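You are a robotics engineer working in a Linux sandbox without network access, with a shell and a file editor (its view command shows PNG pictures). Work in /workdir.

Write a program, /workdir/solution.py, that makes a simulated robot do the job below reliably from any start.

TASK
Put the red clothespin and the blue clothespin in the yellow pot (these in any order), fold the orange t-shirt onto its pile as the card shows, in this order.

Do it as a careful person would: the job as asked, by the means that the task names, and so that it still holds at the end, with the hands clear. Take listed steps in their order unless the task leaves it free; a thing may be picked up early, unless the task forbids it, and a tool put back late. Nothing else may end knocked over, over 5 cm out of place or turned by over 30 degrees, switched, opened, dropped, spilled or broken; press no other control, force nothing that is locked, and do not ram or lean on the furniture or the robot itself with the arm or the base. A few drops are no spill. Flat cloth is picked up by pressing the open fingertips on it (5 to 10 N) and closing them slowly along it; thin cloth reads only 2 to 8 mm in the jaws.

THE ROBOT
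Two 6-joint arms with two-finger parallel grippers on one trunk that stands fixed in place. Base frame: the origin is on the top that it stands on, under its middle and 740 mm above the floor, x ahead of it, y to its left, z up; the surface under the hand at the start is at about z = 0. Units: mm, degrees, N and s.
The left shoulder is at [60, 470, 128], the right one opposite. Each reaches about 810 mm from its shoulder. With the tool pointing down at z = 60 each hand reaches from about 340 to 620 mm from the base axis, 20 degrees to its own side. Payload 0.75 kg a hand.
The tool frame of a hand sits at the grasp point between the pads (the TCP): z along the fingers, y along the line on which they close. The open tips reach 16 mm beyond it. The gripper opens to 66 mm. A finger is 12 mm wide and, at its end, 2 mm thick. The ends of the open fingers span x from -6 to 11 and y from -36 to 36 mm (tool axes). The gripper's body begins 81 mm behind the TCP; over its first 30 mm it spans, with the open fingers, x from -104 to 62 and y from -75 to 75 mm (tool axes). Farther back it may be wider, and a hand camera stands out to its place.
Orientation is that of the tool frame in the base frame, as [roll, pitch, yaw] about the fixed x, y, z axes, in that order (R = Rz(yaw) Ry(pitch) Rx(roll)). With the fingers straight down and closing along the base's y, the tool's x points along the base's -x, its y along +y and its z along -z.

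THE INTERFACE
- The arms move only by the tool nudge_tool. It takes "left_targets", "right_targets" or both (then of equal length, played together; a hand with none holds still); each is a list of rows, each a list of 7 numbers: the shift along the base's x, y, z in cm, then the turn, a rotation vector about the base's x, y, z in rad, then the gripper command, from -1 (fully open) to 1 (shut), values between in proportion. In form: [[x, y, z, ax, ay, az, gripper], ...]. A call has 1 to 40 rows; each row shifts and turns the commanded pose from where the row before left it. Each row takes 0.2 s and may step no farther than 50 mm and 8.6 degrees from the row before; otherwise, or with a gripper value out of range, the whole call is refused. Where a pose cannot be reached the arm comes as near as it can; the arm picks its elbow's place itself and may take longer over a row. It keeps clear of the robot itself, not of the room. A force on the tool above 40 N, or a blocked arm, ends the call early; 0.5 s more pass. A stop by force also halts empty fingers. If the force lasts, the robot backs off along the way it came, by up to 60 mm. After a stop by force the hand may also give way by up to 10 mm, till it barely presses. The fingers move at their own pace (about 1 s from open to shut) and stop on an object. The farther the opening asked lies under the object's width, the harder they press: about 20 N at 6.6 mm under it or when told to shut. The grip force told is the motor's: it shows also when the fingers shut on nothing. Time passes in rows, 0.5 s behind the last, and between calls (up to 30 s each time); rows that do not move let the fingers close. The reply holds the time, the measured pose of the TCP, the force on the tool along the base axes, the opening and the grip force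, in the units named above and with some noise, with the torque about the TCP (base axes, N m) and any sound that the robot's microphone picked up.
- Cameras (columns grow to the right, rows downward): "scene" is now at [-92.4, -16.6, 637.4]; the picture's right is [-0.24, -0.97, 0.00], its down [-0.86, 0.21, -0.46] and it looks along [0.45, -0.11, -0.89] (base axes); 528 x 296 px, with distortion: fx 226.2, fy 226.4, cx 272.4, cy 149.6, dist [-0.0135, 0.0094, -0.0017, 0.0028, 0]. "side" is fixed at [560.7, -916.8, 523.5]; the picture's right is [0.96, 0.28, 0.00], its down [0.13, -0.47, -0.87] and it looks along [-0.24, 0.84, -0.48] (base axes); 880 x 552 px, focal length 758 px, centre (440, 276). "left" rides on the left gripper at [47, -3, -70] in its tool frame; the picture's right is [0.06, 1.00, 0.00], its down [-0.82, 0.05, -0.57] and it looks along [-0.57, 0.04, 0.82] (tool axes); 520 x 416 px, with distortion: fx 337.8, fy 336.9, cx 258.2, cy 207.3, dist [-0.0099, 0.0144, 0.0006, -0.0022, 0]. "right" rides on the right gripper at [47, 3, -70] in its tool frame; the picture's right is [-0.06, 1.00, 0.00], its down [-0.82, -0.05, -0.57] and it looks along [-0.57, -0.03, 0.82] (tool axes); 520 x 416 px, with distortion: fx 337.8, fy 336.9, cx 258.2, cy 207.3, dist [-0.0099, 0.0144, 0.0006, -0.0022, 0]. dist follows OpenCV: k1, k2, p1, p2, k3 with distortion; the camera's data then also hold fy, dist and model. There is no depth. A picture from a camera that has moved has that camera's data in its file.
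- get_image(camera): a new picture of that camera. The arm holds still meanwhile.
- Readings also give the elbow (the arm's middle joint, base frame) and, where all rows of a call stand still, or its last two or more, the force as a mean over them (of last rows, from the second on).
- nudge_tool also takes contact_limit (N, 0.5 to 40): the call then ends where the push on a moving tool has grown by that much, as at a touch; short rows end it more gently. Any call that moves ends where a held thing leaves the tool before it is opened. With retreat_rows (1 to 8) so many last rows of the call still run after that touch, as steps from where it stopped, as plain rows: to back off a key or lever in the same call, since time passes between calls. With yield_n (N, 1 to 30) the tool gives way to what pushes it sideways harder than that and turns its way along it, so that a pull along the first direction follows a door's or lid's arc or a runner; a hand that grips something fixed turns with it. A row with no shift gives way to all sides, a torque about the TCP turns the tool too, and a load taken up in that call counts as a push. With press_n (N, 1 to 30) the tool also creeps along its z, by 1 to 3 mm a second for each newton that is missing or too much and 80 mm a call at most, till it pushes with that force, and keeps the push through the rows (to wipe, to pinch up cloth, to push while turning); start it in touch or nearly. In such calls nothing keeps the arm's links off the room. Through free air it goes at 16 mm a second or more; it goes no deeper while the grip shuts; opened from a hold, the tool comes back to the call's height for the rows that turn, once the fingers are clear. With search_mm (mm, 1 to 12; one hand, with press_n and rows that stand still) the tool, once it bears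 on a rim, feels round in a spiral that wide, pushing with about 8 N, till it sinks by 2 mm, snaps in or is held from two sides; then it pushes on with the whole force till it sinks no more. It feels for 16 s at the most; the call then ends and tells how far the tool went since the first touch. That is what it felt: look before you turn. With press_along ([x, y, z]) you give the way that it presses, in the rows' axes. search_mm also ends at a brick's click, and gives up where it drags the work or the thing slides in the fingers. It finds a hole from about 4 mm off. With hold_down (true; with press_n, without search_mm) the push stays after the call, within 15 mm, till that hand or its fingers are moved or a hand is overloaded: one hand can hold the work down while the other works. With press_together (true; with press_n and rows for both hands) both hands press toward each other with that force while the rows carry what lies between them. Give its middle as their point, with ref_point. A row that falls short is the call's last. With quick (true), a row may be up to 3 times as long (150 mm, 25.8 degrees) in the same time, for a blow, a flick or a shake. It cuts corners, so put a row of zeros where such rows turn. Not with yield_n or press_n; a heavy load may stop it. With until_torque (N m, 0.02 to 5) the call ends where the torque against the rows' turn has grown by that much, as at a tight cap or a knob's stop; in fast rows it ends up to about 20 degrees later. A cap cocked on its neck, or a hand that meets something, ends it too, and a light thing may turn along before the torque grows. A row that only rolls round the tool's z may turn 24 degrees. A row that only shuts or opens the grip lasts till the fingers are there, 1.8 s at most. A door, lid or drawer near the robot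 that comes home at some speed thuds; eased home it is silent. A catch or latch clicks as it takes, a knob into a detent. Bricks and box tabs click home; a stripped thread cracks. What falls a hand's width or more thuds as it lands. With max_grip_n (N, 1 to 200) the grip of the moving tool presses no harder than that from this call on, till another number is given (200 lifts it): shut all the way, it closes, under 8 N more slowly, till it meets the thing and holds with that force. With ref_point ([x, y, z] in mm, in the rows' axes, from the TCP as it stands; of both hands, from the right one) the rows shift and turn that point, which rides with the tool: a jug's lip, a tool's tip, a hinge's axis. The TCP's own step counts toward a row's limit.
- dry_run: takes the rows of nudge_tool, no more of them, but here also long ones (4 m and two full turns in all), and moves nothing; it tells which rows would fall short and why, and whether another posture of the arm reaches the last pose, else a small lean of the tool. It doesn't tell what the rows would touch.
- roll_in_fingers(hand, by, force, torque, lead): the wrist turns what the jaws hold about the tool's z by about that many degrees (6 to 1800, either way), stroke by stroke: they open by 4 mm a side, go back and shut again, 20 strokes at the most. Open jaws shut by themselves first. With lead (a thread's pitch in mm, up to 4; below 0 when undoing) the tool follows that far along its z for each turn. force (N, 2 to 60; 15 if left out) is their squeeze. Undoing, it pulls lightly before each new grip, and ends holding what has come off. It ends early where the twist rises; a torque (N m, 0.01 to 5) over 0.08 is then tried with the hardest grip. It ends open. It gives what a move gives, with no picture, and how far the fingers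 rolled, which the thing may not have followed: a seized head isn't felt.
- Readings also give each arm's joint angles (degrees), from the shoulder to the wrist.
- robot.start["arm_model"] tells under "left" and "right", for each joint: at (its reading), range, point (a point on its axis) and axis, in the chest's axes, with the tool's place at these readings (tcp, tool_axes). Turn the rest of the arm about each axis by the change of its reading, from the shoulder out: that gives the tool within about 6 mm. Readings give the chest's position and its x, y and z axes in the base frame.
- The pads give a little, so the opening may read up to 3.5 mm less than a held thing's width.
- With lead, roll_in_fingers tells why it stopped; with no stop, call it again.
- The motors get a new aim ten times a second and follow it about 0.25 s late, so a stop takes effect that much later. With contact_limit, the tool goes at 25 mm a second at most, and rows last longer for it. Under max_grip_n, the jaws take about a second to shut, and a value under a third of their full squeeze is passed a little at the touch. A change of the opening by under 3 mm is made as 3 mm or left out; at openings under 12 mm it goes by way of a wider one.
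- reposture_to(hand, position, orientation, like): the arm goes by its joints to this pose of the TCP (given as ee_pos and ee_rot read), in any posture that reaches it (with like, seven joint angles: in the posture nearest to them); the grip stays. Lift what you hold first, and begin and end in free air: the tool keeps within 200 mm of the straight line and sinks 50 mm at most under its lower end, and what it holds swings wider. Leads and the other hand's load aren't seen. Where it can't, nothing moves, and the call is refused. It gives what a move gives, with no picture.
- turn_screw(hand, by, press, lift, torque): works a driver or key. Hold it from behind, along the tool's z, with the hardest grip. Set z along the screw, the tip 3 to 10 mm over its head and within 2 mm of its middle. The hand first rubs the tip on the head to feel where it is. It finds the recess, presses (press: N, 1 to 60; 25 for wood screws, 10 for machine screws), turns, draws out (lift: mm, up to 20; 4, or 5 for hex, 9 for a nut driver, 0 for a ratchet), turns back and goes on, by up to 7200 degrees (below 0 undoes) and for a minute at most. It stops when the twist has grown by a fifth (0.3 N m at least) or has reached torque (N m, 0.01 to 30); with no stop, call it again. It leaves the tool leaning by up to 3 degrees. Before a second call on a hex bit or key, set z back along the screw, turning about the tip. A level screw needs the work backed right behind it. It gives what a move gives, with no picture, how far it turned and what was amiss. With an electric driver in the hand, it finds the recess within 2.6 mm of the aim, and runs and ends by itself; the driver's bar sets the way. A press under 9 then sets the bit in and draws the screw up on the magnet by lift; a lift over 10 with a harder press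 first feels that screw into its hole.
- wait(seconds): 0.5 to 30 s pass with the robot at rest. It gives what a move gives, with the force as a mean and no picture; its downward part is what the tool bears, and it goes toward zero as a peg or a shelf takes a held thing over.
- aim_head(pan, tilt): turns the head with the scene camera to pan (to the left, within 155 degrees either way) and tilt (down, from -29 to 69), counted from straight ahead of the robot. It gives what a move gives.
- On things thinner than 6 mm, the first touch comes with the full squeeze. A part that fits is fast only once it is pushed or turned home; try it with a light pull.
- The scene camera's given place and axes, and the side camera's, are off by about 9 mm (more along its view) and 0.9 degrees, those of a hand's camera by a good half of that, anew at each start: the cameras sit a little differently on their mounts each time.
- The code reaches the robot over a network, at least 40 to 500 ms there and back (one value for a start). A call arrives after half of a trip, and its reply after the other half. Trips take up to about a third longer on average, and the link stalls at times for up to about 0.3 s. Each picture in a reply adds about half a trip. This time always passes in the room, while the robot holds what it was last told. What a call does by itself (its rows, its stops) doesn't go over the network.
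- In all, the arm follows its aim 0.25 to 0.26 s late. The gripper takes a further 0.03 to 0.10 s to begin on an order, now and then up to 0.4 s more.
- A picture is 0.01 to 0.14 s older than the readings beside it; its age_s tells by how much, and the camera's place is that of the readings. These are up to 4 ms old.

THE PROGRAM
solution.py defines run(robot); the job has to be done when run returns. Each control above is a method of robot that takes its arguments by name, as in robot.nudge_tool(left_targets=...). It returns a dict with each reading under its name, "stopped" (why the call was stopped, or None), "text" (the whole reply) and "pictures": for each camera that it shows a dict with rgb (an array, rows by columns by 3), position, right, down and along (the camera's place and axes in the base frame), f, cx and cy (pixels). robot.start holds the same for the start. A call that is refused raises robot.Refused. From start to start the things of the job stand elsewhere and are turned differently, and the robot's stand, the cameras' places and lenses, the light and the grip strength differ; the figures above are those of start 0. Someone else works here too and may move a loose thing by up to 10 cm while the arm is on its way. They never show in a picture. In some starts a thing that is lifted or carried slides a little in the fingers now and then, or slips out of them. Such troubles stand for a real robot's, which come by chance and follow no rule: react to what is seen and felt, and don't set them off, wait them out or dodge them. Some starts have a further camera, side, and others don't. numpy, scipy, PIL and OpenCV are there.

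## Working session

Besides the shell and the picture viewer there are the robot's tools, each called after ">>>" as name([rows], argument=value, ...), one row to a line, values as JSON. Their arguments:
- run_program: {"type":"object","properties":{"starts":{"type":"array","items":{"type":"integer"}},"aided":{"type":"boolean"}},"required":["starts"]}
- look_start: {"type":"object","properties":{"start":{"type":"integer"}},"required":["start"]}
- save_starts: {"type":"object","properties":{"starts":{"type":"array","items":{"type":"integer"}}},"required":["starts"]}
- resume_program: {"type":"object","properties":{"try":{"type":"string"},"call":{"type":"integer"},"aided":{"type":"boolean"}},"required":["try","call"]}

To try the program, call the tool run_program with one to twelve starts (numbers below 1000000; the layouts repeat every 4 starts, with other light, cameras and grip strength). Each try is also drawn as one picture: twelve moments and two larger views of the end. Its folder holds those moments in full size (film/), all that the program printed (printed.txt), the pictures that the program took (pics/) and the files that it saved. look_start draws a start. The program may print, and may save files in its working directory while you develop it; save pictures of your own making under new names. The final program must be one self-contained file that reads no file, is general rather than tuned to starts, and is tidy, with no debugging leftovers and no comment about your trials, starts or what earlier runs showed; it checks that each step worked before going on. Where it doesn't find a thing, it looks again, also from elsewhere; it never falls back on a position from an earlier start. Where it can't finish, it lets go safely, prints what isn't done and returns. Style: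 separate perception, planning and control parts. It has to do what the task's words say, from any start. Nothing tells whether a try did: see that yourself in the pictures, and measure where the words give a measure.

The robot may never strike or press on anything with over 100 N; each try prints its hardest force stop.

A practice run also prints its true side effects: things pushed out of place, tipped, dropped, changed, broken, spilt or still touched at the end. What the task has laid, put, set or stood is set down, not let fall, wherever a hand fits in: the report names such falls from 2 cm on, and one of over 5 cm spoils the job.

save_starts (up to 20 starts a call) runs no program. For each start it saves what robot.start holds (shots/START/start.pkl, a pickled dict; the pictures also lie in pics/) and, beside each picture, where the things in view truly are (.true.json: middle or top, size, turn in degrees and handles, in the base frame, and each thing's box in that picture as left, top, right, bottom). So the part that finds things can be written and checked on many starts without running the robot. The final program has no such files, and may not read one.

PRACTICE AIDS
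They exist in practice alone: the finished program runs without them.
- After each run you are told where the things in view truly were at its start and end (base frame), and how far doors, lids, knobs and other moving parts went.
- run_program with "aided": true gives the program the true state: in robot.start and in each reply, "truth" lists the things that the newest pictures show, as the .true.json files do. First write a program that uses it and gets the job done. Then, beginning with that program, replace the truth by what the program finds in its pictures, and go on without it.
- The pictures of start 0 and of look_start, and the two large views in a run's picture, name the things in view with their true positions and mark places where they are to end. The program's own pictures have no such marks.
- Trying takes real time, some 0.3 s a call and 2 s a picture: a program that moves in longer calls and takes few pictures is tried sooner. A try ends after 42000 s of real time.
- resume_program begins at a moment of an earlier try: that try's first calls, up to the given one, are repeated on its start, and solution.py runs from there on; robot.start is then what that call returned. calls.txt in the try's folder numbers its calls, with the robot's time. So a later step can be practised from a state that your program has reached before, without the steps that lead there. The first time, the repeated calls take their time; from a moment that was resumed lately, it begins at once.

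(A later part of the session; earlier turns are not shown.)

```bash
cd /workdir && ls -R src exp sim | head -80 && cat src/control.py
```

```text
exp:
e1.py
e10.py
e11.py
e12.py
e13.py
e14.py
e15.py
e16.py
e17.py
e2.py
e3.py
e4.py
e5.py
e6.py
e7.py
e8.py
e9.py
h10.py
h8.py
h9.py

sim:
cloth.py
jit.py
mesh.py
render.py
robot.py

src:
control.py
control_old.py
dev.py
lib0.py
see.py
view.py
import math
from collections import namedtuple

import cv2
import numpy as np
from scipy.optimize import least_squares
from scipy.spatial.transform import Rotation

# ---------------------------------------------------------------- geometry

UP = np.array([0., 0., 1.])


def norm(vector):
    return float(np.linalg.norm(vector))


def unit(vector):
    return np.asarray(vector, float) / max(norm(vector), 1e-9)


def heading(vector):
    return math.degrees(math.atan2(vector[1], vector[0]))


def compass(degrees):
    return np.array([math.cos(math.radians(degrees)), math.sin(math.radians(degrees))])


def turned(vector):
    """A level direction, turned a quarter to the left."""
    return np.array([-vector[1], vector[0]])


def wrap(degrees, period=360.):
    return (degrees + period / 2) % period - period / 2


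def point(xy, z):
    return np.array([xy[0], xy[1], z], float)


def spun(vector):
    """The matrix of a rotation vector."""
    return cv2.Rodrigues(np.asarray(vector, float))[0]


def twist_between(first, second):
    return Rotation.from_matrix(second @ first.T).as_rotvec()


# ---------------------------------------------------------------- the arms' reach

HANDS = ('left', 'right')
SIDE = {'left': 1., 'right': -1.}
OTHER = {'left': 'right', 'right': 'left'}
SHOULDER = {hand: np.array([60., 470. * SIDE[hand], 128.]) for hand in HANDS}
UPPER_ARM, FOREARM, HAND = 306., 300., 216.
TIP = 16.           # the fingertips lie this far beyond the TCP
OPENING = 66.
ROLL_RANGE = 166.
ROW_TIME = 0.2

Pose = namedtuple('Pose', 'at turn gap', defaults=(None,) * 3)    # at: the point between the fingertips


def leaned(turn, lean):
    """Swings the fingertips toward a level vector, by as many degrees as it is long."""
    return spun(point(-turned(lean), 0) * math.pi / 180) @ turn


def orient(yaw=0., lean=(0., 0.)):
    """Fingers down, closing across the heading yaw; then leaned."""
    return leaned(spun(UP * math.radians(yaw)) @ np.diag([-1., 1., -1.]), lean)


def outward(hand, at):
    return unit(np.asarray(at)[:2] - SHOULDER[hand][:2])


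def joints(hand, at, turn):
    """Elbow-up joint angles: base, shoulder, elbow, forearm roll, wrist pitch, tool roll."""
    wrist = at - HAND * turn[:, 2] - SHOULDER[hand]
    span = norm(wrist)
    if not 150 < span < UPPER_ARM + FOREARM - 4:
        return None
    line = math.atan2(math.hypot(*wrist[:2]), wrist[2])
    upper = line - math.acos((UPPER_ARM ** 2 + span ** 2 - FOREARM ** 2) / (2 * UPPER_ARM * span))
    fore = line + math.acos((FOREARM ** 2 + span ** 2 - UPPER_ARM ** 2) / (2 * FOREARM * span))
    base = heading(wrist)
    ahead = compass(base)
    forearm = np.array([point(ahead * math.cos(fore), -math.sin(fore)), point(turned(ahead), 0),
                        point(ahead * math.sin(fore), math.cos(fore))])
    tool = forearm @ turn
    shoulder = math.degrees(upper) - 11.3
    return np.array([base, shoulder, math.degrees(fore) - shoulder, heading((tool[0, 2], -tool[1, 2])),
                     math.degrees(math.acos(min(1., max(-1., tool[2, 2])))), heading((-tool[2, 0], -tool[2, 1]))])


def slack(hand, at, turn):
    """Degrees left before a joint's end, a straight elbow or a straight wrist."""
    angles = joints(hand, at, turn)
    if angles is None:
        return -90.
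    _, shoulder, elbow, roll, pitch, _ = angles
    return min(70 - shoulder, shoulder + 100, elbow - 34, 170 - elbow, 160 - abs(roll), pitch - 14, 125 - pitch)


def tool_roll(hand, pose):
    angles = joints(hand, pose.at, pose.turn)
    return 0. if angles is None else angles[5]


def unwound(hand, before, pose):
    """The pose, rolled back as far as it would wind the wrist past its end."""
    start = tool_roll(hand, before)
    roll = start + wrap(tool_roll(hand, pose) - start)
    excess = roll - np.clip(roll, -ROLL_RANGE, ROLL_RANGE)
    return pose._replace(turn=pose.turn @ spun(UP * math.radians(excess)))


def reaching(hand, at, turn, way=None):
    """The turn, leaned along a way no farther than the arm needs to get there."""
    way = outward(hand, at) if way is None else way
    best, most = turn, slack(hand, at, turn)
    for degrees in [*range(2, 100, 2), *range(-2, -40, -2)]:
        if most > 5:
            break
        tried = leaned(turn, way * degrees)
        left = slack(hand, at, tried)
        if left > most + .5:
            best, most = tried, left
    return best


def yaw_for(hand, at, closing):
    """The yaw at which the jaws close along a direction, with the wrist least rolled."""
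    ahead = heading(outward(hand, at))
    return ahead + wrap(heading(closing) + 90 - ahead, 180)


def stance(hand, at, yaw, lean=(0., 0.), gap=None):
    """A pose within reach; what lean the reach asks for keeps both fingertips level, if it can."""
    at = np.asarray(at, float)
    share = compass(yaw) @ outward(hand, at)
    way = compass(yaw) * np.sign(share) if abs(share) > .7 else None
    turn = reaching(hand, at, orient(yaw, lean), way)
    return Pose(at, turn if slack(hand, at, turn) > 5 else reaching(hand, at, orient(yaw, lean)), gap)


# ---------------------------------------------------------------- control

class Trouble(Exception):
    """A step that did not work."""


class Arms:
    """Both arms and the head; keeps track of the commanded poses."""

    def __init__(self, robot):
        self.robot = robot
        self.reading = robot.start
        self.head = tuple(robot.start['head pan, tilt'])
        self.aim = {hand: Pose(self.at(hand), self.turn(hand), OPENING if self.gap(hand) > 55 else 0.)
                    for hand in HANDS}

    def turn(self, hand):
        return Rotation.from_euler('xyz', self.reading[hand + '_ee_rot'], degrees=True).as_matrix()

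    def at(self, hand):
        return np.array(self.reading[hand + '_ee_pos'], float) + TIP * self.turn(hand)[:, 2]

    def gap(self, hand):
        return self.reading[hand + '_finger_gap']

    def call(self, name, **arguments):
        reply = getattr(self.robot, name)(**arguments)
        if 'left_ee_pos' in reply:
            self.reading = reply
        return reply

    def picture(self, camera):
        return self.call('get_image', camera=camera)['pictures'][camera]

    def face(self, pan, tilt):
        if max(abs(pan - self.head[0]), abs(tilt - self.head[1])) > 1:
            self.call('aim_head', pan=float(pan), tilt=float(tilt))
            self.head = (pan, tilt)

    @staticmethod
    def leg(starts, goals, speed, spin):
        """The poses, one row apart, by which the hands reach their goals together."""
        def between(hand, part):
            start, goal = starts[hand], goals[hand]
            at = start.at + (goal.at - start.at) * part
            turn = spun(twist_between(start.turn, goal.turn) * part) @ start.turn
            return Pose(at, reaching(hand, at, turn) if part else turn, goal.gap)

        def rows(old, new):
            step = new.at - old.at - TIP * (new.turn - old.turn)[:, 2]
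            return max(norm(step) / speed, math.degrees(norm(twist_between(old.turn, new.turn))) / spin) / ROW_TIME

        fine = 3 * math.ceil(max(1e-3, *(rows(starts[hand], goals[hand]) for hand in goals)))
        path = [{hand: between(hand, part) for hand in goals} for part in np.linspace(0, 1, fine + 1)]
        for old, new in zip(path, path[1:]):
            new.update({hand: unwound(hand, old[hand], new[hand]) for hand in goals})
        spent = np.cumsum([0] + [max(1e-6, *(rows(old[hand], new[hand]) for hand in goals))
                                 for old, new in zip(path, path[1:])])
        count = math.ceil(spent[-1] - 1e-3) or 1
        poses = []
        for place in np.interp(np.arange(1, count + 1) / count, spent / spent[-1], range(fine + 1)):
            index = min(int(place), fine - 1)
            old, new, part = path[index], path[index + 1], place - index
            poses.append({hand: Pose(old[hand].at + (new[hand].at - old[hand].at) * part,
                                     spun(twist_between(old[hand].turn, new[hand].turn) * part) @ old[hand].turn,
                                     new[hand].gap) for hand in goals})
        return poses

    def move(self, ways, speed=240., spin=42., **options):
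        """Moves through lists of poses (a None keeps that value). Tells whether all rows ran."""
        if speed > 240 or spin > 42:
            options['quick'] = True
        poses = [{hand: self.aim[hand] for hand in ways}]
        for index in range(max(map(len, ways.values()))):
            goals = {hand: Pose(*(old if new is None else new for old, new in
                                  zip(poses[-1][hand], way[index] if index < len(way) else Pose())))
                     for hand, way in ways.items()}
            poses += self.leg(poses[-1], goals, speed, spin)
        return all(self.play(poses[first:first + 40], options) for first in range(1, len(poses), 40))

    def settle(self, goals, within=3.):
        """Takes out what the soft joints leave between the fingertips and their goals."""
        misses = {hand: goal - self.at(hand) for hand, goal in goals.items()}
        ways = {hand: [Pose(self.aim[hand].at + np.clip(miss, -25, 25))]
                for hand, miss in misses.items() if np.abs(miss).max() > within}
        return not ways or self.move(ways)

    def play(self, poses, options):
        targets = {}
        for hand in poses[0]:
            track = [self.aim[hand]] + [pose[hand] for pose in poses]
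            targets[hand + '_targets'] = [
                [*((new.at - old.at - TIP * (new.turn - old.turn)[:, 2]) / 10).tolist(),
                 *twist_between(old.turn, new.turn).tolist(), float(np.clip(1 - 2 * new.gap / OPENING, -1, 1))]
                for old, new in zip(track, track[1:])]
        reply = self.call('nudge_tool', **targets, **options)
        whole = not reply['stopped'] and 'out of reach' not in reply['text']
        for hand, pose in poses[-1].items():
            self.aim[hand] = pose
            if not whole:
                self.aim[hand] = Pose(self.at(hand), self.turn(hand), pose.gap)
            elif 'press_n' in options:
                self.aim[hand] = Pose(self.at(hand), self.turn(hand), pose.gap)
        return whole
```

```bash
cd /workdir && cat src/view.py src/see.py src/dev.py
```

```text
class View:
    """One picture with its camera's geometry."""

    def __init__(self, picture, shift=(0., 0., 0.), twist=np.eye(3)):
        self.rgb = np.asarray(picture['rgb'])
        self.eye = np.asarray(picture['position'], float) + shift
        self.axes = twist @ np.column_stack([picture[name] for name in ('right', 'down', 'along')])
        self.lens = np.array([[picture['f'], 0, picture['cx']],
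                              [0, picture.get('fy', picture['f']), picture['cy']], [0, 0, 1.]])
        self.dist = np.asarray(picture.get('dist', np.zeros(5)), float)

    def pixels(self, points):
        local = (np.asarray(points, float) - self.eye) @ self.axes
        x, y = np.moveaxis(np.clip(local[..., :2] / np.maximum(local[..., 2:], 1e-3), -2.5, 2.5), -1, 0)
        k1, k2, p1, p2, k3 = self.dist
        r2 = x * x + y * y
        radial = 1 + r2 * (k1 + r2 * (k2 + r2 * k3))
        bent = np.stack([x * radial + 2 * p1 * x * y + p2 * (r2 + 2 * x * x),
                         y * radial + p1 * (r2 + 2 * y * y) + 2 * p2 * x * y], -1)
        return bent * np.diag(self.lens)[:2] + self.lens[:2, 2]

    def rays(self, pixels):
        flat = cv2.undistortPoints(np.asarray(pixels, float).reshape(-1, 1, 2), self.lens, self.dist)[:, 0]
        return np.column_stack([flat, np.ones(len(flat))]) @ self.axes.T

    def ground(self, pixels, z):
        """Where the rays of these pixels meet the height z."""
        rays = self.rays(pixels)
        return (self.eye + rays * ((z - self.eye[2]) / np.minimum(rays[:, 2:], -1e-3)))[:, :2]

    def sample(self, image, points):
        where = self.pixels(points).astype(np.float32)
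        return cv2.remap(image, where.reshape(-1, where.shape[-2], 2), None, cv2.INTER_LINEAR)


CELL = 2.
CORNER = np.array([-80., -660.])
GRID = CORNER + CELL * np.stack(np.mgrid[:350, :660], -1)
COLOURS = {'orange': (11, 35, .36), 'yellow': (37, 68, .4), 'red': (-20, 10, .36),
           'blue': (195, 245, .32), 'green': (80, 175, .09)}    # hue from, hue to, least saturation

Box = namedtuple('Box', 'middle axis length width')


def disc(radius):
    size = 2 * int(round(radius / CELL)) + 1
    return cv2.getStructuringElement(cv2.MORPH_ELLIPSE, (size, size))


def grown(mask, by):
    change = cv2.dilate if by > 0 else cv2.erode
    return change(mask.astype(np.uint8), disc(abs(by))) > 0


def patches(mask):
    """The connected parts of a mask, largest first."""
    count, labels, stats, _ = cv2.connectedComponentsWithStats(mask.astype(np.uint8))
    return [labels == 1 + index for index in np.argsort(-stats[1:count, cv2.CC_STAT_AREA])[:6]]


def area(mask):
    return mask.sum() * CELL ** 2


def box_round(points):
    corners = cv2.boxPoints(cv2.minAreaRect(np.asarray(points, np.float32)))
    long, short = sorted((corners[1] - corners[0], corners[2] - corners[1]), key=np.linalg.norm)[::-1]
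    return Box(corners.mean(0), unit(long), np.linalg.norm(long) + CELL, np.linalg.norm(short) + CELL)


def table_white(view):
    """The colour of the bare top, by which a picture's cast is taken out."""
    colours = view.sample(view.rgb, np.insert(GRID[70:240:2, 80:-80:2], 2, 0, -1)).reshape(-1, 3).astype(float)
    pale = colours[(np.ptp(colours, axis=1) < .3 * colours.max(1)) & (colours.min(1) > 60)]
    if len(pale) < 50:
        return np.full(3, 200.)
    return np.median(pale[pale.sum(1) >= np.median(pale.sum(1))], 0)


class Plan:
    """A picture redrawn from above, true to scale for things at one height."""

    def __init__(self, view, z, white=None):
        self.view = view
        white = table_white(view) if white is None else white
        self.rgb = view.sample((view.rgb / white).astype(np.float32), np.insert(GRID, 2, z, -1))
        hue, self.saturation, self.value = cv2.split(cv2.cvtColor(self.rgb, cv2.COLOR_RGB2HSV))
        self.hue = wrap(hue - 120) + 120

    def mask(self, colour):
        first, last, least = COLOURS[colour]
        return (self.hue > first) & (self.hue < last) & (self.saturation > least) & (self.value > .12)


def front_edge(plan):
    """How far ahead the top ends."""
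    bare = (plan.saturation < .09) & (plan.value > .6)
    share = bare[:, abs(GRID[0, :, 1]) < 280].mean(1)
    rows = np.flatnonzero(GRID[:, 0, 0] > 380)[:-5]
    return float(GRID[rows[np.argmax([share[row - 5:row].mean() - share[row:row + 5].mean() for row in rows])], 0, 0])


def find_pin(plan, colour, within):
    mask = plan.mask(colour) & within
    for patch in patches(grown(mask, 4)):
        if 350 < area(patch & mask) < 3200:
            points = GRID[patch & mask]
            axis = np.linalg.eigh(np.cov(points.T))[1][:, 1]
            along, across = ((points - points.mean(0)) @ way for way in (axis, turned(axis)))
            if 45 < np.ptp(along) < 110 and np.ptp(across) < 42:
                middle = points.mean(0) + axis * (along.min() + along.max()) / 2
                return Box(middle, axis, np.ptp(along), np.ptp(across))
    return None


def find_pot(plan, within):
    """The rim's outline; the plan is to be drawn at the rim's height."""
    for patch in patches(grown(grown(plan.mask('yellow') & within, 4), -4)):
        if area(patch) > 4000:
            return box_round(GRID[patch])
    return None


def find_fingertips(view, white, at, turn):
    """The pixel of the shut fingers' point, which stands dark against the top."""
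    tip, root = view.pixels([at + TIP * turn[:, 2], at - 20 * turn[:, 2]])
    way = unit(tip - root)
    scale = np.linalg.norm(at - view.eye) / view.lens[0, 0]
    along, across = np.mgrid[-70:60, -60:61] / scale
    pixels = (tip + along[..., None] * way + across[..., None] * turned(way)).astype(np.float32)
    light = cv2.remap((view.rgb / white).max(2).astype(np.float32), pixels, None, cv2.INTER_CUBIC)
    dark = light < .42
    count, labels = cv2.connectedComponents(dark.astype(np.uint8))
    if count < 2 or not dark[:10].any():
        return None
    finger = labels == np.bincount(labels[:10][dark[:10]]).argmax()
    last = np.flatnonzero(finger.any(1))[-1]
    widths = finger.sum(1)
    if not 25 < last < 125 or widths[last - 8] > 26:
        return None
    columns = np.nonzero(finger[last - 6:last + 1])[1]
    return pixels[last, int(round(columns.mean()))]


def fit_camera(picture, tips, pixels):
    """The shift and turn of the scene camera that put the fingertips where they were seen."""
    def camera(change):
        return change[:3], Rotation.from_rotvec(change[3:] / 1000).as_matrix()

    def misses(change):
        seen = (View(picture, *camera(change)).pixels(tips) - pixels).ravel()
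        return np.r_[seen / np.sqrt(1 + np.abs(seen) / 2) / 1.2, change[:3] / 8, change[3:] / 14]

    change = least_squares(misses, np.zeros(6), x_scale=10).x
    return camera(change)

# ---- development logging
import time as _time, pickle as _pickle, os as _os
_T0=_time.time(); _N=[0]; TRUTH={}; LIMIT=[6000]
def log(*a):
    with open('log.txt','a') as f: print(*a,file=f)
_call=Arms.call
def _logged(self,name,**kw):
    if _time.time()-_T0>LIMIT[0]: raise TimeoutError
    r=_call(self,name,**kw); _N[0]+=1
    with open('calls.pkl','ab') as f: _pickle.dump((_N[0],_time.time()-_T0,name,kw,{k:v for k,v in r.items() if k!='pictures'},{h:tuple(p) for h,p in self.aim.items()}),f)
    for t in r.get('truth') or []: TRUTH[t['name']]=t
    if r.get('stopped') or 'out of reach' in r['text']: log('  !! #%d'%_N[0],r.get('stopped'),[(k[:5],v) for k,v in r.items() if 'reach' in k])
    return r
Arms.call=_logged
def show(a,tag):
    o='%s #%d t=%.1f real=%.0f'%(tag,_N[0],a.reading['time_s'],_time.time()-_T0)
    for h in HANDS: o+=' | %s %s e%s F%s g%.1f'%(h[0],a.at(h).round().astype(int),(a.at(h)-a.aim[h].at).round().astype(int),np.round(a.reading[h+'_ft_force']).astype(int),a.gap(h))
    log(o)
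```

```bash
cd /workdir && for f in exp/h10.py exp/e16.py exp/e14.py exp/e5.py exp/e7.py; do echo "#### $f"; cat $f; done
```

```text
#### exp/h10.py
SIDECAM=False
def look(a,*cams):
    p=[a.picture(c) for c in cams if c!="side" or "side" in a.robot.start["pictures"] or SIDECAM]
    t=TRUTH['orange t-shirt']; log('   truth',np.array(t['own_corners']+[t['neck']]).astype(int).tolist(),'box',np.array(t['corners'])[:,:2].astype(int).tolist(),t['lies_open'],t['top_z']); return p
def park(h): return Pose(np.array([200,400*SIDE[h],285]),orient(-40*SIDE[h]),66)
def run(robot):
    try: go(robot)
    except TimeoutError: log('timeout')
    except Trouble as e: log('trouble',e)
    except robot.Refused as e: log('refused',e)
def must(ok):
    if not ok: raise Trouble('move')
O=np.array([242.,-187]); VV=unit([-.155,.988]); UU=-turned(VV)
def P(u,v): return O+UU*u+VV*v
NO=np.zeros(2)
def pinch(a,spots,f=7,z0=18):
    must(a.move({h:[stance(h,point(p,z),y,l,g) for z in (110,z0+30,z0)] for h,(p,y,g,l) in spots.items()},spin=60))
    a.settle({h:point(s[0],z0) for h,s in spots.items()}); show(a,'over')
    a.move({h:[Pose()]*5 for h in spots},press_n=f,press_along=[0,0,-1]); show(a,'pressed')
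    for h in spots: a.picture(h)
    a.move({h:[Pose(gap=0)] for h in spots},press_n=f,press_along=[0,0,-1]); show(a,'pinched')
    for h in spots: a.picture(h)
PILE=np.array([318.,414]); AX=compass(-17)
def lay(a,y1,travel,hang,lean1,half=114,short=22):
    h='left'
    def pose(q,z,l=NO): return stance(h,point(q,z),y1,l)
    e=PILE-travel*half; s0=e-travel*35; zt=hang+42-6; top=zt+40
    must(a.move({h:[pose(s0,top),pose(s0,zt)]},speed=200,spin=60)); show(a,'there'); look(a,'side','scene')
    L=2*half-short
    way=[pose(e+travel*L*math.sin(t),60+(zt-60)*math.cos(t),-travel*lean1*math.sin(t)**2) for t in np.radians([0,15,30,45,60,75,90])]
    a.move({h:way[:4]},speed=130); look(a,'side')
    a.move({h:way[4:]},speed=130); show(a,'laid'); look(a,'side',h)
    n=point(travel,0); at=a.aim[h].at
    a.move({h:[Pose(gap=30),Pose(at+[0,0,10]+n*25),pose(at[:2]+travel*25,200),Pose(np.array([150,120,300.]),orient(-70),66)]},spin=60)
    look(a,'scene','side')
    a.move({h:[Pose(point(PILE+[-10,0],290),orient(0),66)]},speed=300,spin=60); look(a,h)
def lift(a,edge,inward,yaw,hang,bite=38,gap=56,scoop=8):
    h='left'; p=edge+inward*(bite-gap/2)
    pinch(a,{h:(p,yaw,gap,inward*scoop)},z0=34)
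    p=a.at(h)[:2]; top=hang+42+35
    must(a.move({h:[stance(h,point(p+inward*hang*(1-math.cos(t))*.8,10+(top-10)*math.sin(t)),yaw) for t in np.radians([25,55,90])]},speed=170)); show(a,'up'); look(a,'side','scene')
    return top
#### exp/e16.py
def pair(mid,z,head,half,inl,lean=NO,gap=None):
    d=compass(head)
    return {h:stance(h,point(mid-SIDE[h]*d*half,z),head,SIDE[h]*d*inl+lean,gap) for h in HANDS}
def both(a,ps,**k): return a.move({h:[p[h] for p in ps] for h in HANDS},**k)
def go(robot):
    global SIDECAM; SIDECAM=True
    a=Arms(robot); a.aim={h:park(h) for h in HANDS}
    mid=np.array([226.,5]); d=compass(7); v=turned(d); half=72; hang=218
    pinch(a,{h:(mid-SIDE[h]*d*half+v*9,7,54,SIDE[h]*d*16+v*20) for h in HANDS},z0=34)
    must(both(a,[pair(mid+v*25,90,7,half,18),pair(mid+v*60,190,7,half,18),pair(mid+v*60,hang+35,7,half,18)],speed=170)); show(a,'up'); look(a,'side')
    e=np.array([110.,-150]); t=compass(0)
    must(both(a,[pair(mid+v*60+(e-mid-v*60)*f,hang+35,7-97*f,half,18) for f in (.25,.5,.75,1)],speed=170)); show(a,'there'); look(a,'side','scene')
    way=[pair(np.array([x,-150.]),z,-90,half,18,-t*l) for x,z,l in ((135,215,0),(195,140,10),(290,80,25),(385,22,40))]
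    must(both(a,way[:2],speed=130)); look(a,'side')
    must(both(a,way[2:],speed=130)); show(a,'laid'); look(a,'side','left','right')
    n=point(t,0)
    a.move({h:[Pose(gap=30),Pose(a.aim[h].at+[0,0,8]+n*30),Pose(a.aim[h].at+[0,SIDE[h]*30,120]+n*40),park(h)] for h in HANDS},spin=60)
    look(a,'scene','side')
    a.move({'right':[stance('right',[220,-150,260],0,NO,66)]},speed=300,spin=60); look(a,'right')
    a.move({'right':[park('right')]},speed=300,spin=60)
#### exp/e14.py
def piles(a):
    a.picture('scene'); o=[(TRUTH[n]['centre'],TRUTH[n]['yaw'],TRUTH[n]['tilt']) for n in ('folded green t-shirt','folded blue t-shirt')]; log('   pile',o); return np.array(o[1][0][:2]),o[1][1]-90
def shove(a,middle,yaw,goal,lean,z=9):
    h='left'; d=unit(goal-middle); n=compass(yaw+90); n=n*np.sign(n@d); back=d*95/(d@n); y=yaw-90
    s=middle-back-n*30
    must(a.move({h:[stance(h,point(s,zz),y,n*lean,66) for zz in (130,z+15)]},spin=60)); a.settle({h:point(s,z)}); show(a,'behind')
    e=a.aim[h].at-a.at(h); e[:2]=0
    a.move({h:[stance(h,point(q,z)+e,y,n*lean) for q in (middle-back+n*3,(middle+goal)/2-back)]},speed=100); show(a,'half'); look(a,'side',h)
    a.move({h:[stance(h,point(goal-back,z)+e,y,n*lean)]},speed=100); show(a,'pushed'); look(a,'side',h)
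    a.move({h:[stance(h,point(goal-back-n*25,z+8),y,n*lean),stance(h,point(goal-back-n*40,170),y,n*lean)]})
def go(robot):
    a=Arms(robot); a.face(0,60)
    must(a.move({h:[Pose(point(a.at(h)[:2]-outward(h,a.at(h))*60,max(200,a.at(h)[2]))),park(h)] for h in HANDS},spin=60))
    must(a.move({'left':[stance('left',[150,200,300],-70)]},spin=60))
    home,yaw=piles(a)
    goal=np.array([290.,max(200,max(c[1] for c in TRUTH['orange t-shirt']['corners'])+150)])
    shove(a,home,yaw,goal,20)
    must(a.move({'left':[park('left')]},spin=60))
    m,y=piles(a)
    shove(a,m,y,home,25)
    must(a.move({'left':[stance('left',[150,200,300],-70)]},spin=60))
    piles(a)
#### exp/e5.py

def park(h): return (np.array([190,420*SIDE[h],300]),orient(-40*SIDE[h]),66)
def up(h,p,g=None,yaw=None,lean=0,toward=None): return (np.array(p,float),upright(h,np.array(p,float),-90*SIDE[h] if yaw is None else yaw,lean,toward),g)
def run(robot):
    a=Arms(robot); a.face(0,60)
    a.move({h:[(a.at(h)*[1,1,0]+[0,0,230],None,None),park(h)] for h in HANDS},speed=350,spin=70); show(a,'park')
    p0=a.picture('scene'); v0=View(p0); white=table_white(v0); tips=[];px=[]
    for spot in ((170,330),(390,330),(400,170),(140,170)):
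        ways={}
        for h in HANDS:
            p=np.array([spot[0],spot[1]*SIDE[h],85.]); t=heading(v0.eye-p)
            ways[h]=[(p+[0,0,70],orient(t+180,22,t),0),(p,None,None)]
        a.move(ways,speed=350,spin=70); show(a,'spot')
        v=View(a.picture('scene')); a.picture('side')
        for h in HANDS:
            q=find_fingertips(v,white,a.at(h),a.turn(h)); log('  tip',h,q)
            if q is not None: tips.append(a.at(h)+TIP*a.turn(h)[:,2]); px.append(q)
        a.move({h:[(a.aim[h].at+[0,0,70],None,None)] for h in HANDS},speed=350)
    cam=fit_camera(p0,np.array(tips),np.array(px)); log('cam',cam[0].round(1),(View(p0,*cam).pixels(tips)-px).round(1).tolist())
    a.move({h:[park(h)] for h in HANDS},speed=350,spin=70)
    h='right'
    for k,colour in enumerate(('blue','red')):
        v=View(a.picture('scene'),*cam); edge=front_edge(Plan(v,0)); on=(GRID[...,0]<edge)&(GRID[...,0]>0)&(abs(GRID[...,1])<590)
        pin=find_pin(Plan(v,10),colour,on); pot=find_pot(Plan(v,34),on); log(colour,edge,pin,TRUTH[colour+' clothespin']['centre'],pot,TRUTH['pot']['centre'])
        b=bearing(h,pin.middle); yaw=b+wrap(heading(pin.axis)-b,180); fwd=compass(yaw)
        p=point(pin.middle-fwd*22,62)
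        a.move({h:[(p+[0,0,70],orient(yaw),46),(p,None,None)]},speed=300,spin=60); show(a,'hover')
        hv=View(a.picture(h)); near=find_pin(Plan(hv,13),colour,on); log('  hand',near,TRUTH[colour+' clothespin']['centre'])
        near=near or pin
        yaw=b+wrap(heading(near.axis)-b,180); e=a.at(h)-a.aim[h].at; g=point(near.middle,21)
        a.move({h:[(g+[0,0,25]-e,orient(yaw),46)]}); a.settle({h:g+[0,0,25]},2,1); a.move({h:[(a.aim[h].at-[0,0,25],None,None)]},speed=100); a.settle({h:g},3,1); show(a,'down'); a.picture(h)
        a.move({h:[(None,None,0)]},max_grip_n=14); show(a,'grip'); z=a.at(h)[2]
        pyaw=yaw+wrap(heading(pot.axis)-yaw,90); q=point(pot.middle+turned(compass(pyaw))*(15,-15)[k],90)
        a.move({h:[(a.aim[h].at+[0,0,75],None,None),(q,orient(pyaw),None)]}); a.settle({h:q},2,1); show(a,'over'); a.picture(h); a.picture('scene')
        q=point(q,z+7); a.move({h:[(a.aim[h].at*[1,1,0]+[0,0,z+14],None,None)]},speed=120); a.settle({h:q},2,2); show(a,'in'); a.picture(h)
        a.move({h:[(None,None,a.gap(h)+9),(a.aim[h].at+[0,0,80],None,None),park(h)]},max_grip_n=200); show(a,'out')
    a.picture('scene'); a.picture('side')
    h='left'; c=np.array(TRUTH['folded green t-shirt']['centre'])
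    a.move({h:[up(h,c+[-110,0,230],66,0)]}); a.picture(h)
    a.move({h:[up(h,c+[0,-40,150],66,180-20)]},spin=70); a.picture(h)
    a.move({h:[park(h)]},spin=70)
#### exp/e7.py

SH=np.array([(140,0),(-140,0),(-229,343),(229,343),(0,446)],float)
def look(a,*cams):
    for c in cams: a.picture(c)
    t=TRUTH['orange t-shirt']; K=np.array(t['own_corners']+[t['neck']],float); log('   truth',K.astype(int).tolist(),t['lies_open'],t['top_z']); return K
def level(h,lean=85):
    t=-90*SIDE[h]; return orient(t,lean,t)
def park(h): return (np.array([200,400*SIDE[h],300]),orient(-40*SIDE[h]),66)
def up(h,p,g=None,yaw=None,lean=0,toward=None): return (np.array(p,float),upright(h,np.array(p,float),-90*SIDE[h] if yaw is None else yaw,lean,toward),g)
def free(a,hands=HANDS):
    a.move({h:[(None,None,30),(a.aim[h].at-a.aim[h].turn[:,2]*70,None,None),park(h)] for h in hands},spin=60); show(a,'free')
    return look(a,'scene','side')
def survey(a):
    for h in HANDS:
        a.move({h:[up(h,(230,SIDE[h]*190,330),66)]},speed=400); a.picture(h)
        a.move({h:[park(h)]},speed=400)
STYLES=((26,36,0),(10,50,0),(13,40,90))     # inset, opening, closing axis from the edge's normal
def pinch(a,spots,k,f=7):
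    for attempt in range(3):
        inset,g0,ang=STYLES[(k+attempt)%3]; ways={}
        for h,(p,n) in spots.items():
            q=np.asarray(p)[:2]+unit(n[:2])*inset; b=bearing(h,q); yaw=b+wrap(heading(n)+90+ang-b,180)
            ways[h]=[up(h,point(q,z),g0,yaw) for z in (130,80,34)]
        a.move(ways,spin=60); show(a,'over %s'%((inset,g0,ang),))
        a.move({h:[(None,None,g0)]*5 for h in spots},press_n=f,press_along=[0,0,-1]); show(a,'pressed')
        for h in spots: a.picture(h)
        a.move({h:[(None,None,g0*(1-j/4)) for j in range(1,5)] for h in spots},press_n=f,press_along=[0,0,-1]); show(a,'pinched')
        for h in spots: a.picture(h)
        spots={h:s for h,s in spots.items() if a.gap(h)<.5}
        if not spots: return True
    return False
def pose(K):
    best=None
    for m in (1,-1):
        A=SH*[m,1]; A0=A-A.mean(0); B=K[:,:2]-K[:,:2].mean(0); t=math.atan2((A0[:,0]*B[:,1]-A0[:,1]*B[:,0]).sum(),(A0*B).sum())
        R=about(UP,math.degrees(t))[:2,:2]@np.diag([m,1]); o=K[:,:2].mean(0)-R@SH.mean(0); e=np.linalg.norm(SH@R.T+o-K[:,:2],axis=1)
        if best is None or e.sum()<best[2].sum(): best=R,o,e
    log('   fit',best[2].round(),np.linalg.det(best[0]).round(),round(heading(best[0][:,1]))); return best
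def side_spots(K,R,o,s,upper):
    j=0 if s>0 else 1; n=-R[:,0]*s; hem=K[j,:2]+R[:,1]*22
    top=(K[3-j,:2]+R@[(upper[0]-229)*s,upper[1]-343],unit(R@[-s,-.6]))
    return dict(zip(HANDS,sorted([(hem,n),top],key=lambda v:-v[0][1])))
def arc(a,hands,origin,out,lean,top=.8,z1=30):
    ways={}; axis=np.cross(point(out,0),UP)
    for h in hands:
        p=a.at(h); r=(p[:2]-origin)@out+6; ways[h]=[]
        for t in np.radians(np.arange(30,181,30)):
            q=point(p[:2]+out*r*(math.cos(t)-1),z1+r*top*math.sin(t)); T=about(axis,lean*t/math.pi)@a.aim[h].turn
            if slack(h,q,T)<3: T=upright(h,q,heading(a.aim[h].turn[:,1])-90)
            ways[h].append((q,T,None))
    a.move(ways,speed=160); show(a,'folded'); look(a,'scene','side',*hands)
    a.move({h:[(None,None,16),(a.aim[h].at-a.aim[h].turn[:,2]*25-point(out,0)*15,None,None),(a.aim[h].at+[0,0,110]-point(out,0)*25,None,None),park(h)] for h in hands},spin=60)
    return look(a,'scene','side')

def run(robot):
    try: go(robot)
    except TimeoutError: log('timeout')
    except robot.Refused as e: log('refused',e)
def go(robot):
    a=Arms(robot)
    for h in HANDS: a.aim[h]=Pose(np.array([440,220*SIDE[h],340.]),a.turn(h),0)
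    L=[(565,175,450),(570,175,290),(420,175,160),(250,175,80),(60,175,32)]; R=[(565,-200,390),(570,-200,230),(460,-200,115),(310,-200,60),(120,-200,30)]
    a.move({'left':[up('left',p) for p in L[:2]]+[(None,)*3],'right':[up('right',p) for p in R[:2]]},speed=200); show(a,'low'); look(a,'scene','side')
    a.move({'left':[up('left',p) for p in L[2:]],'right':[up('right',p) for p in R[2:]]},speed=180); show(a,'laid'); a.face(0,60); look(a,'scene','side')
    free(a); survey(a)
```

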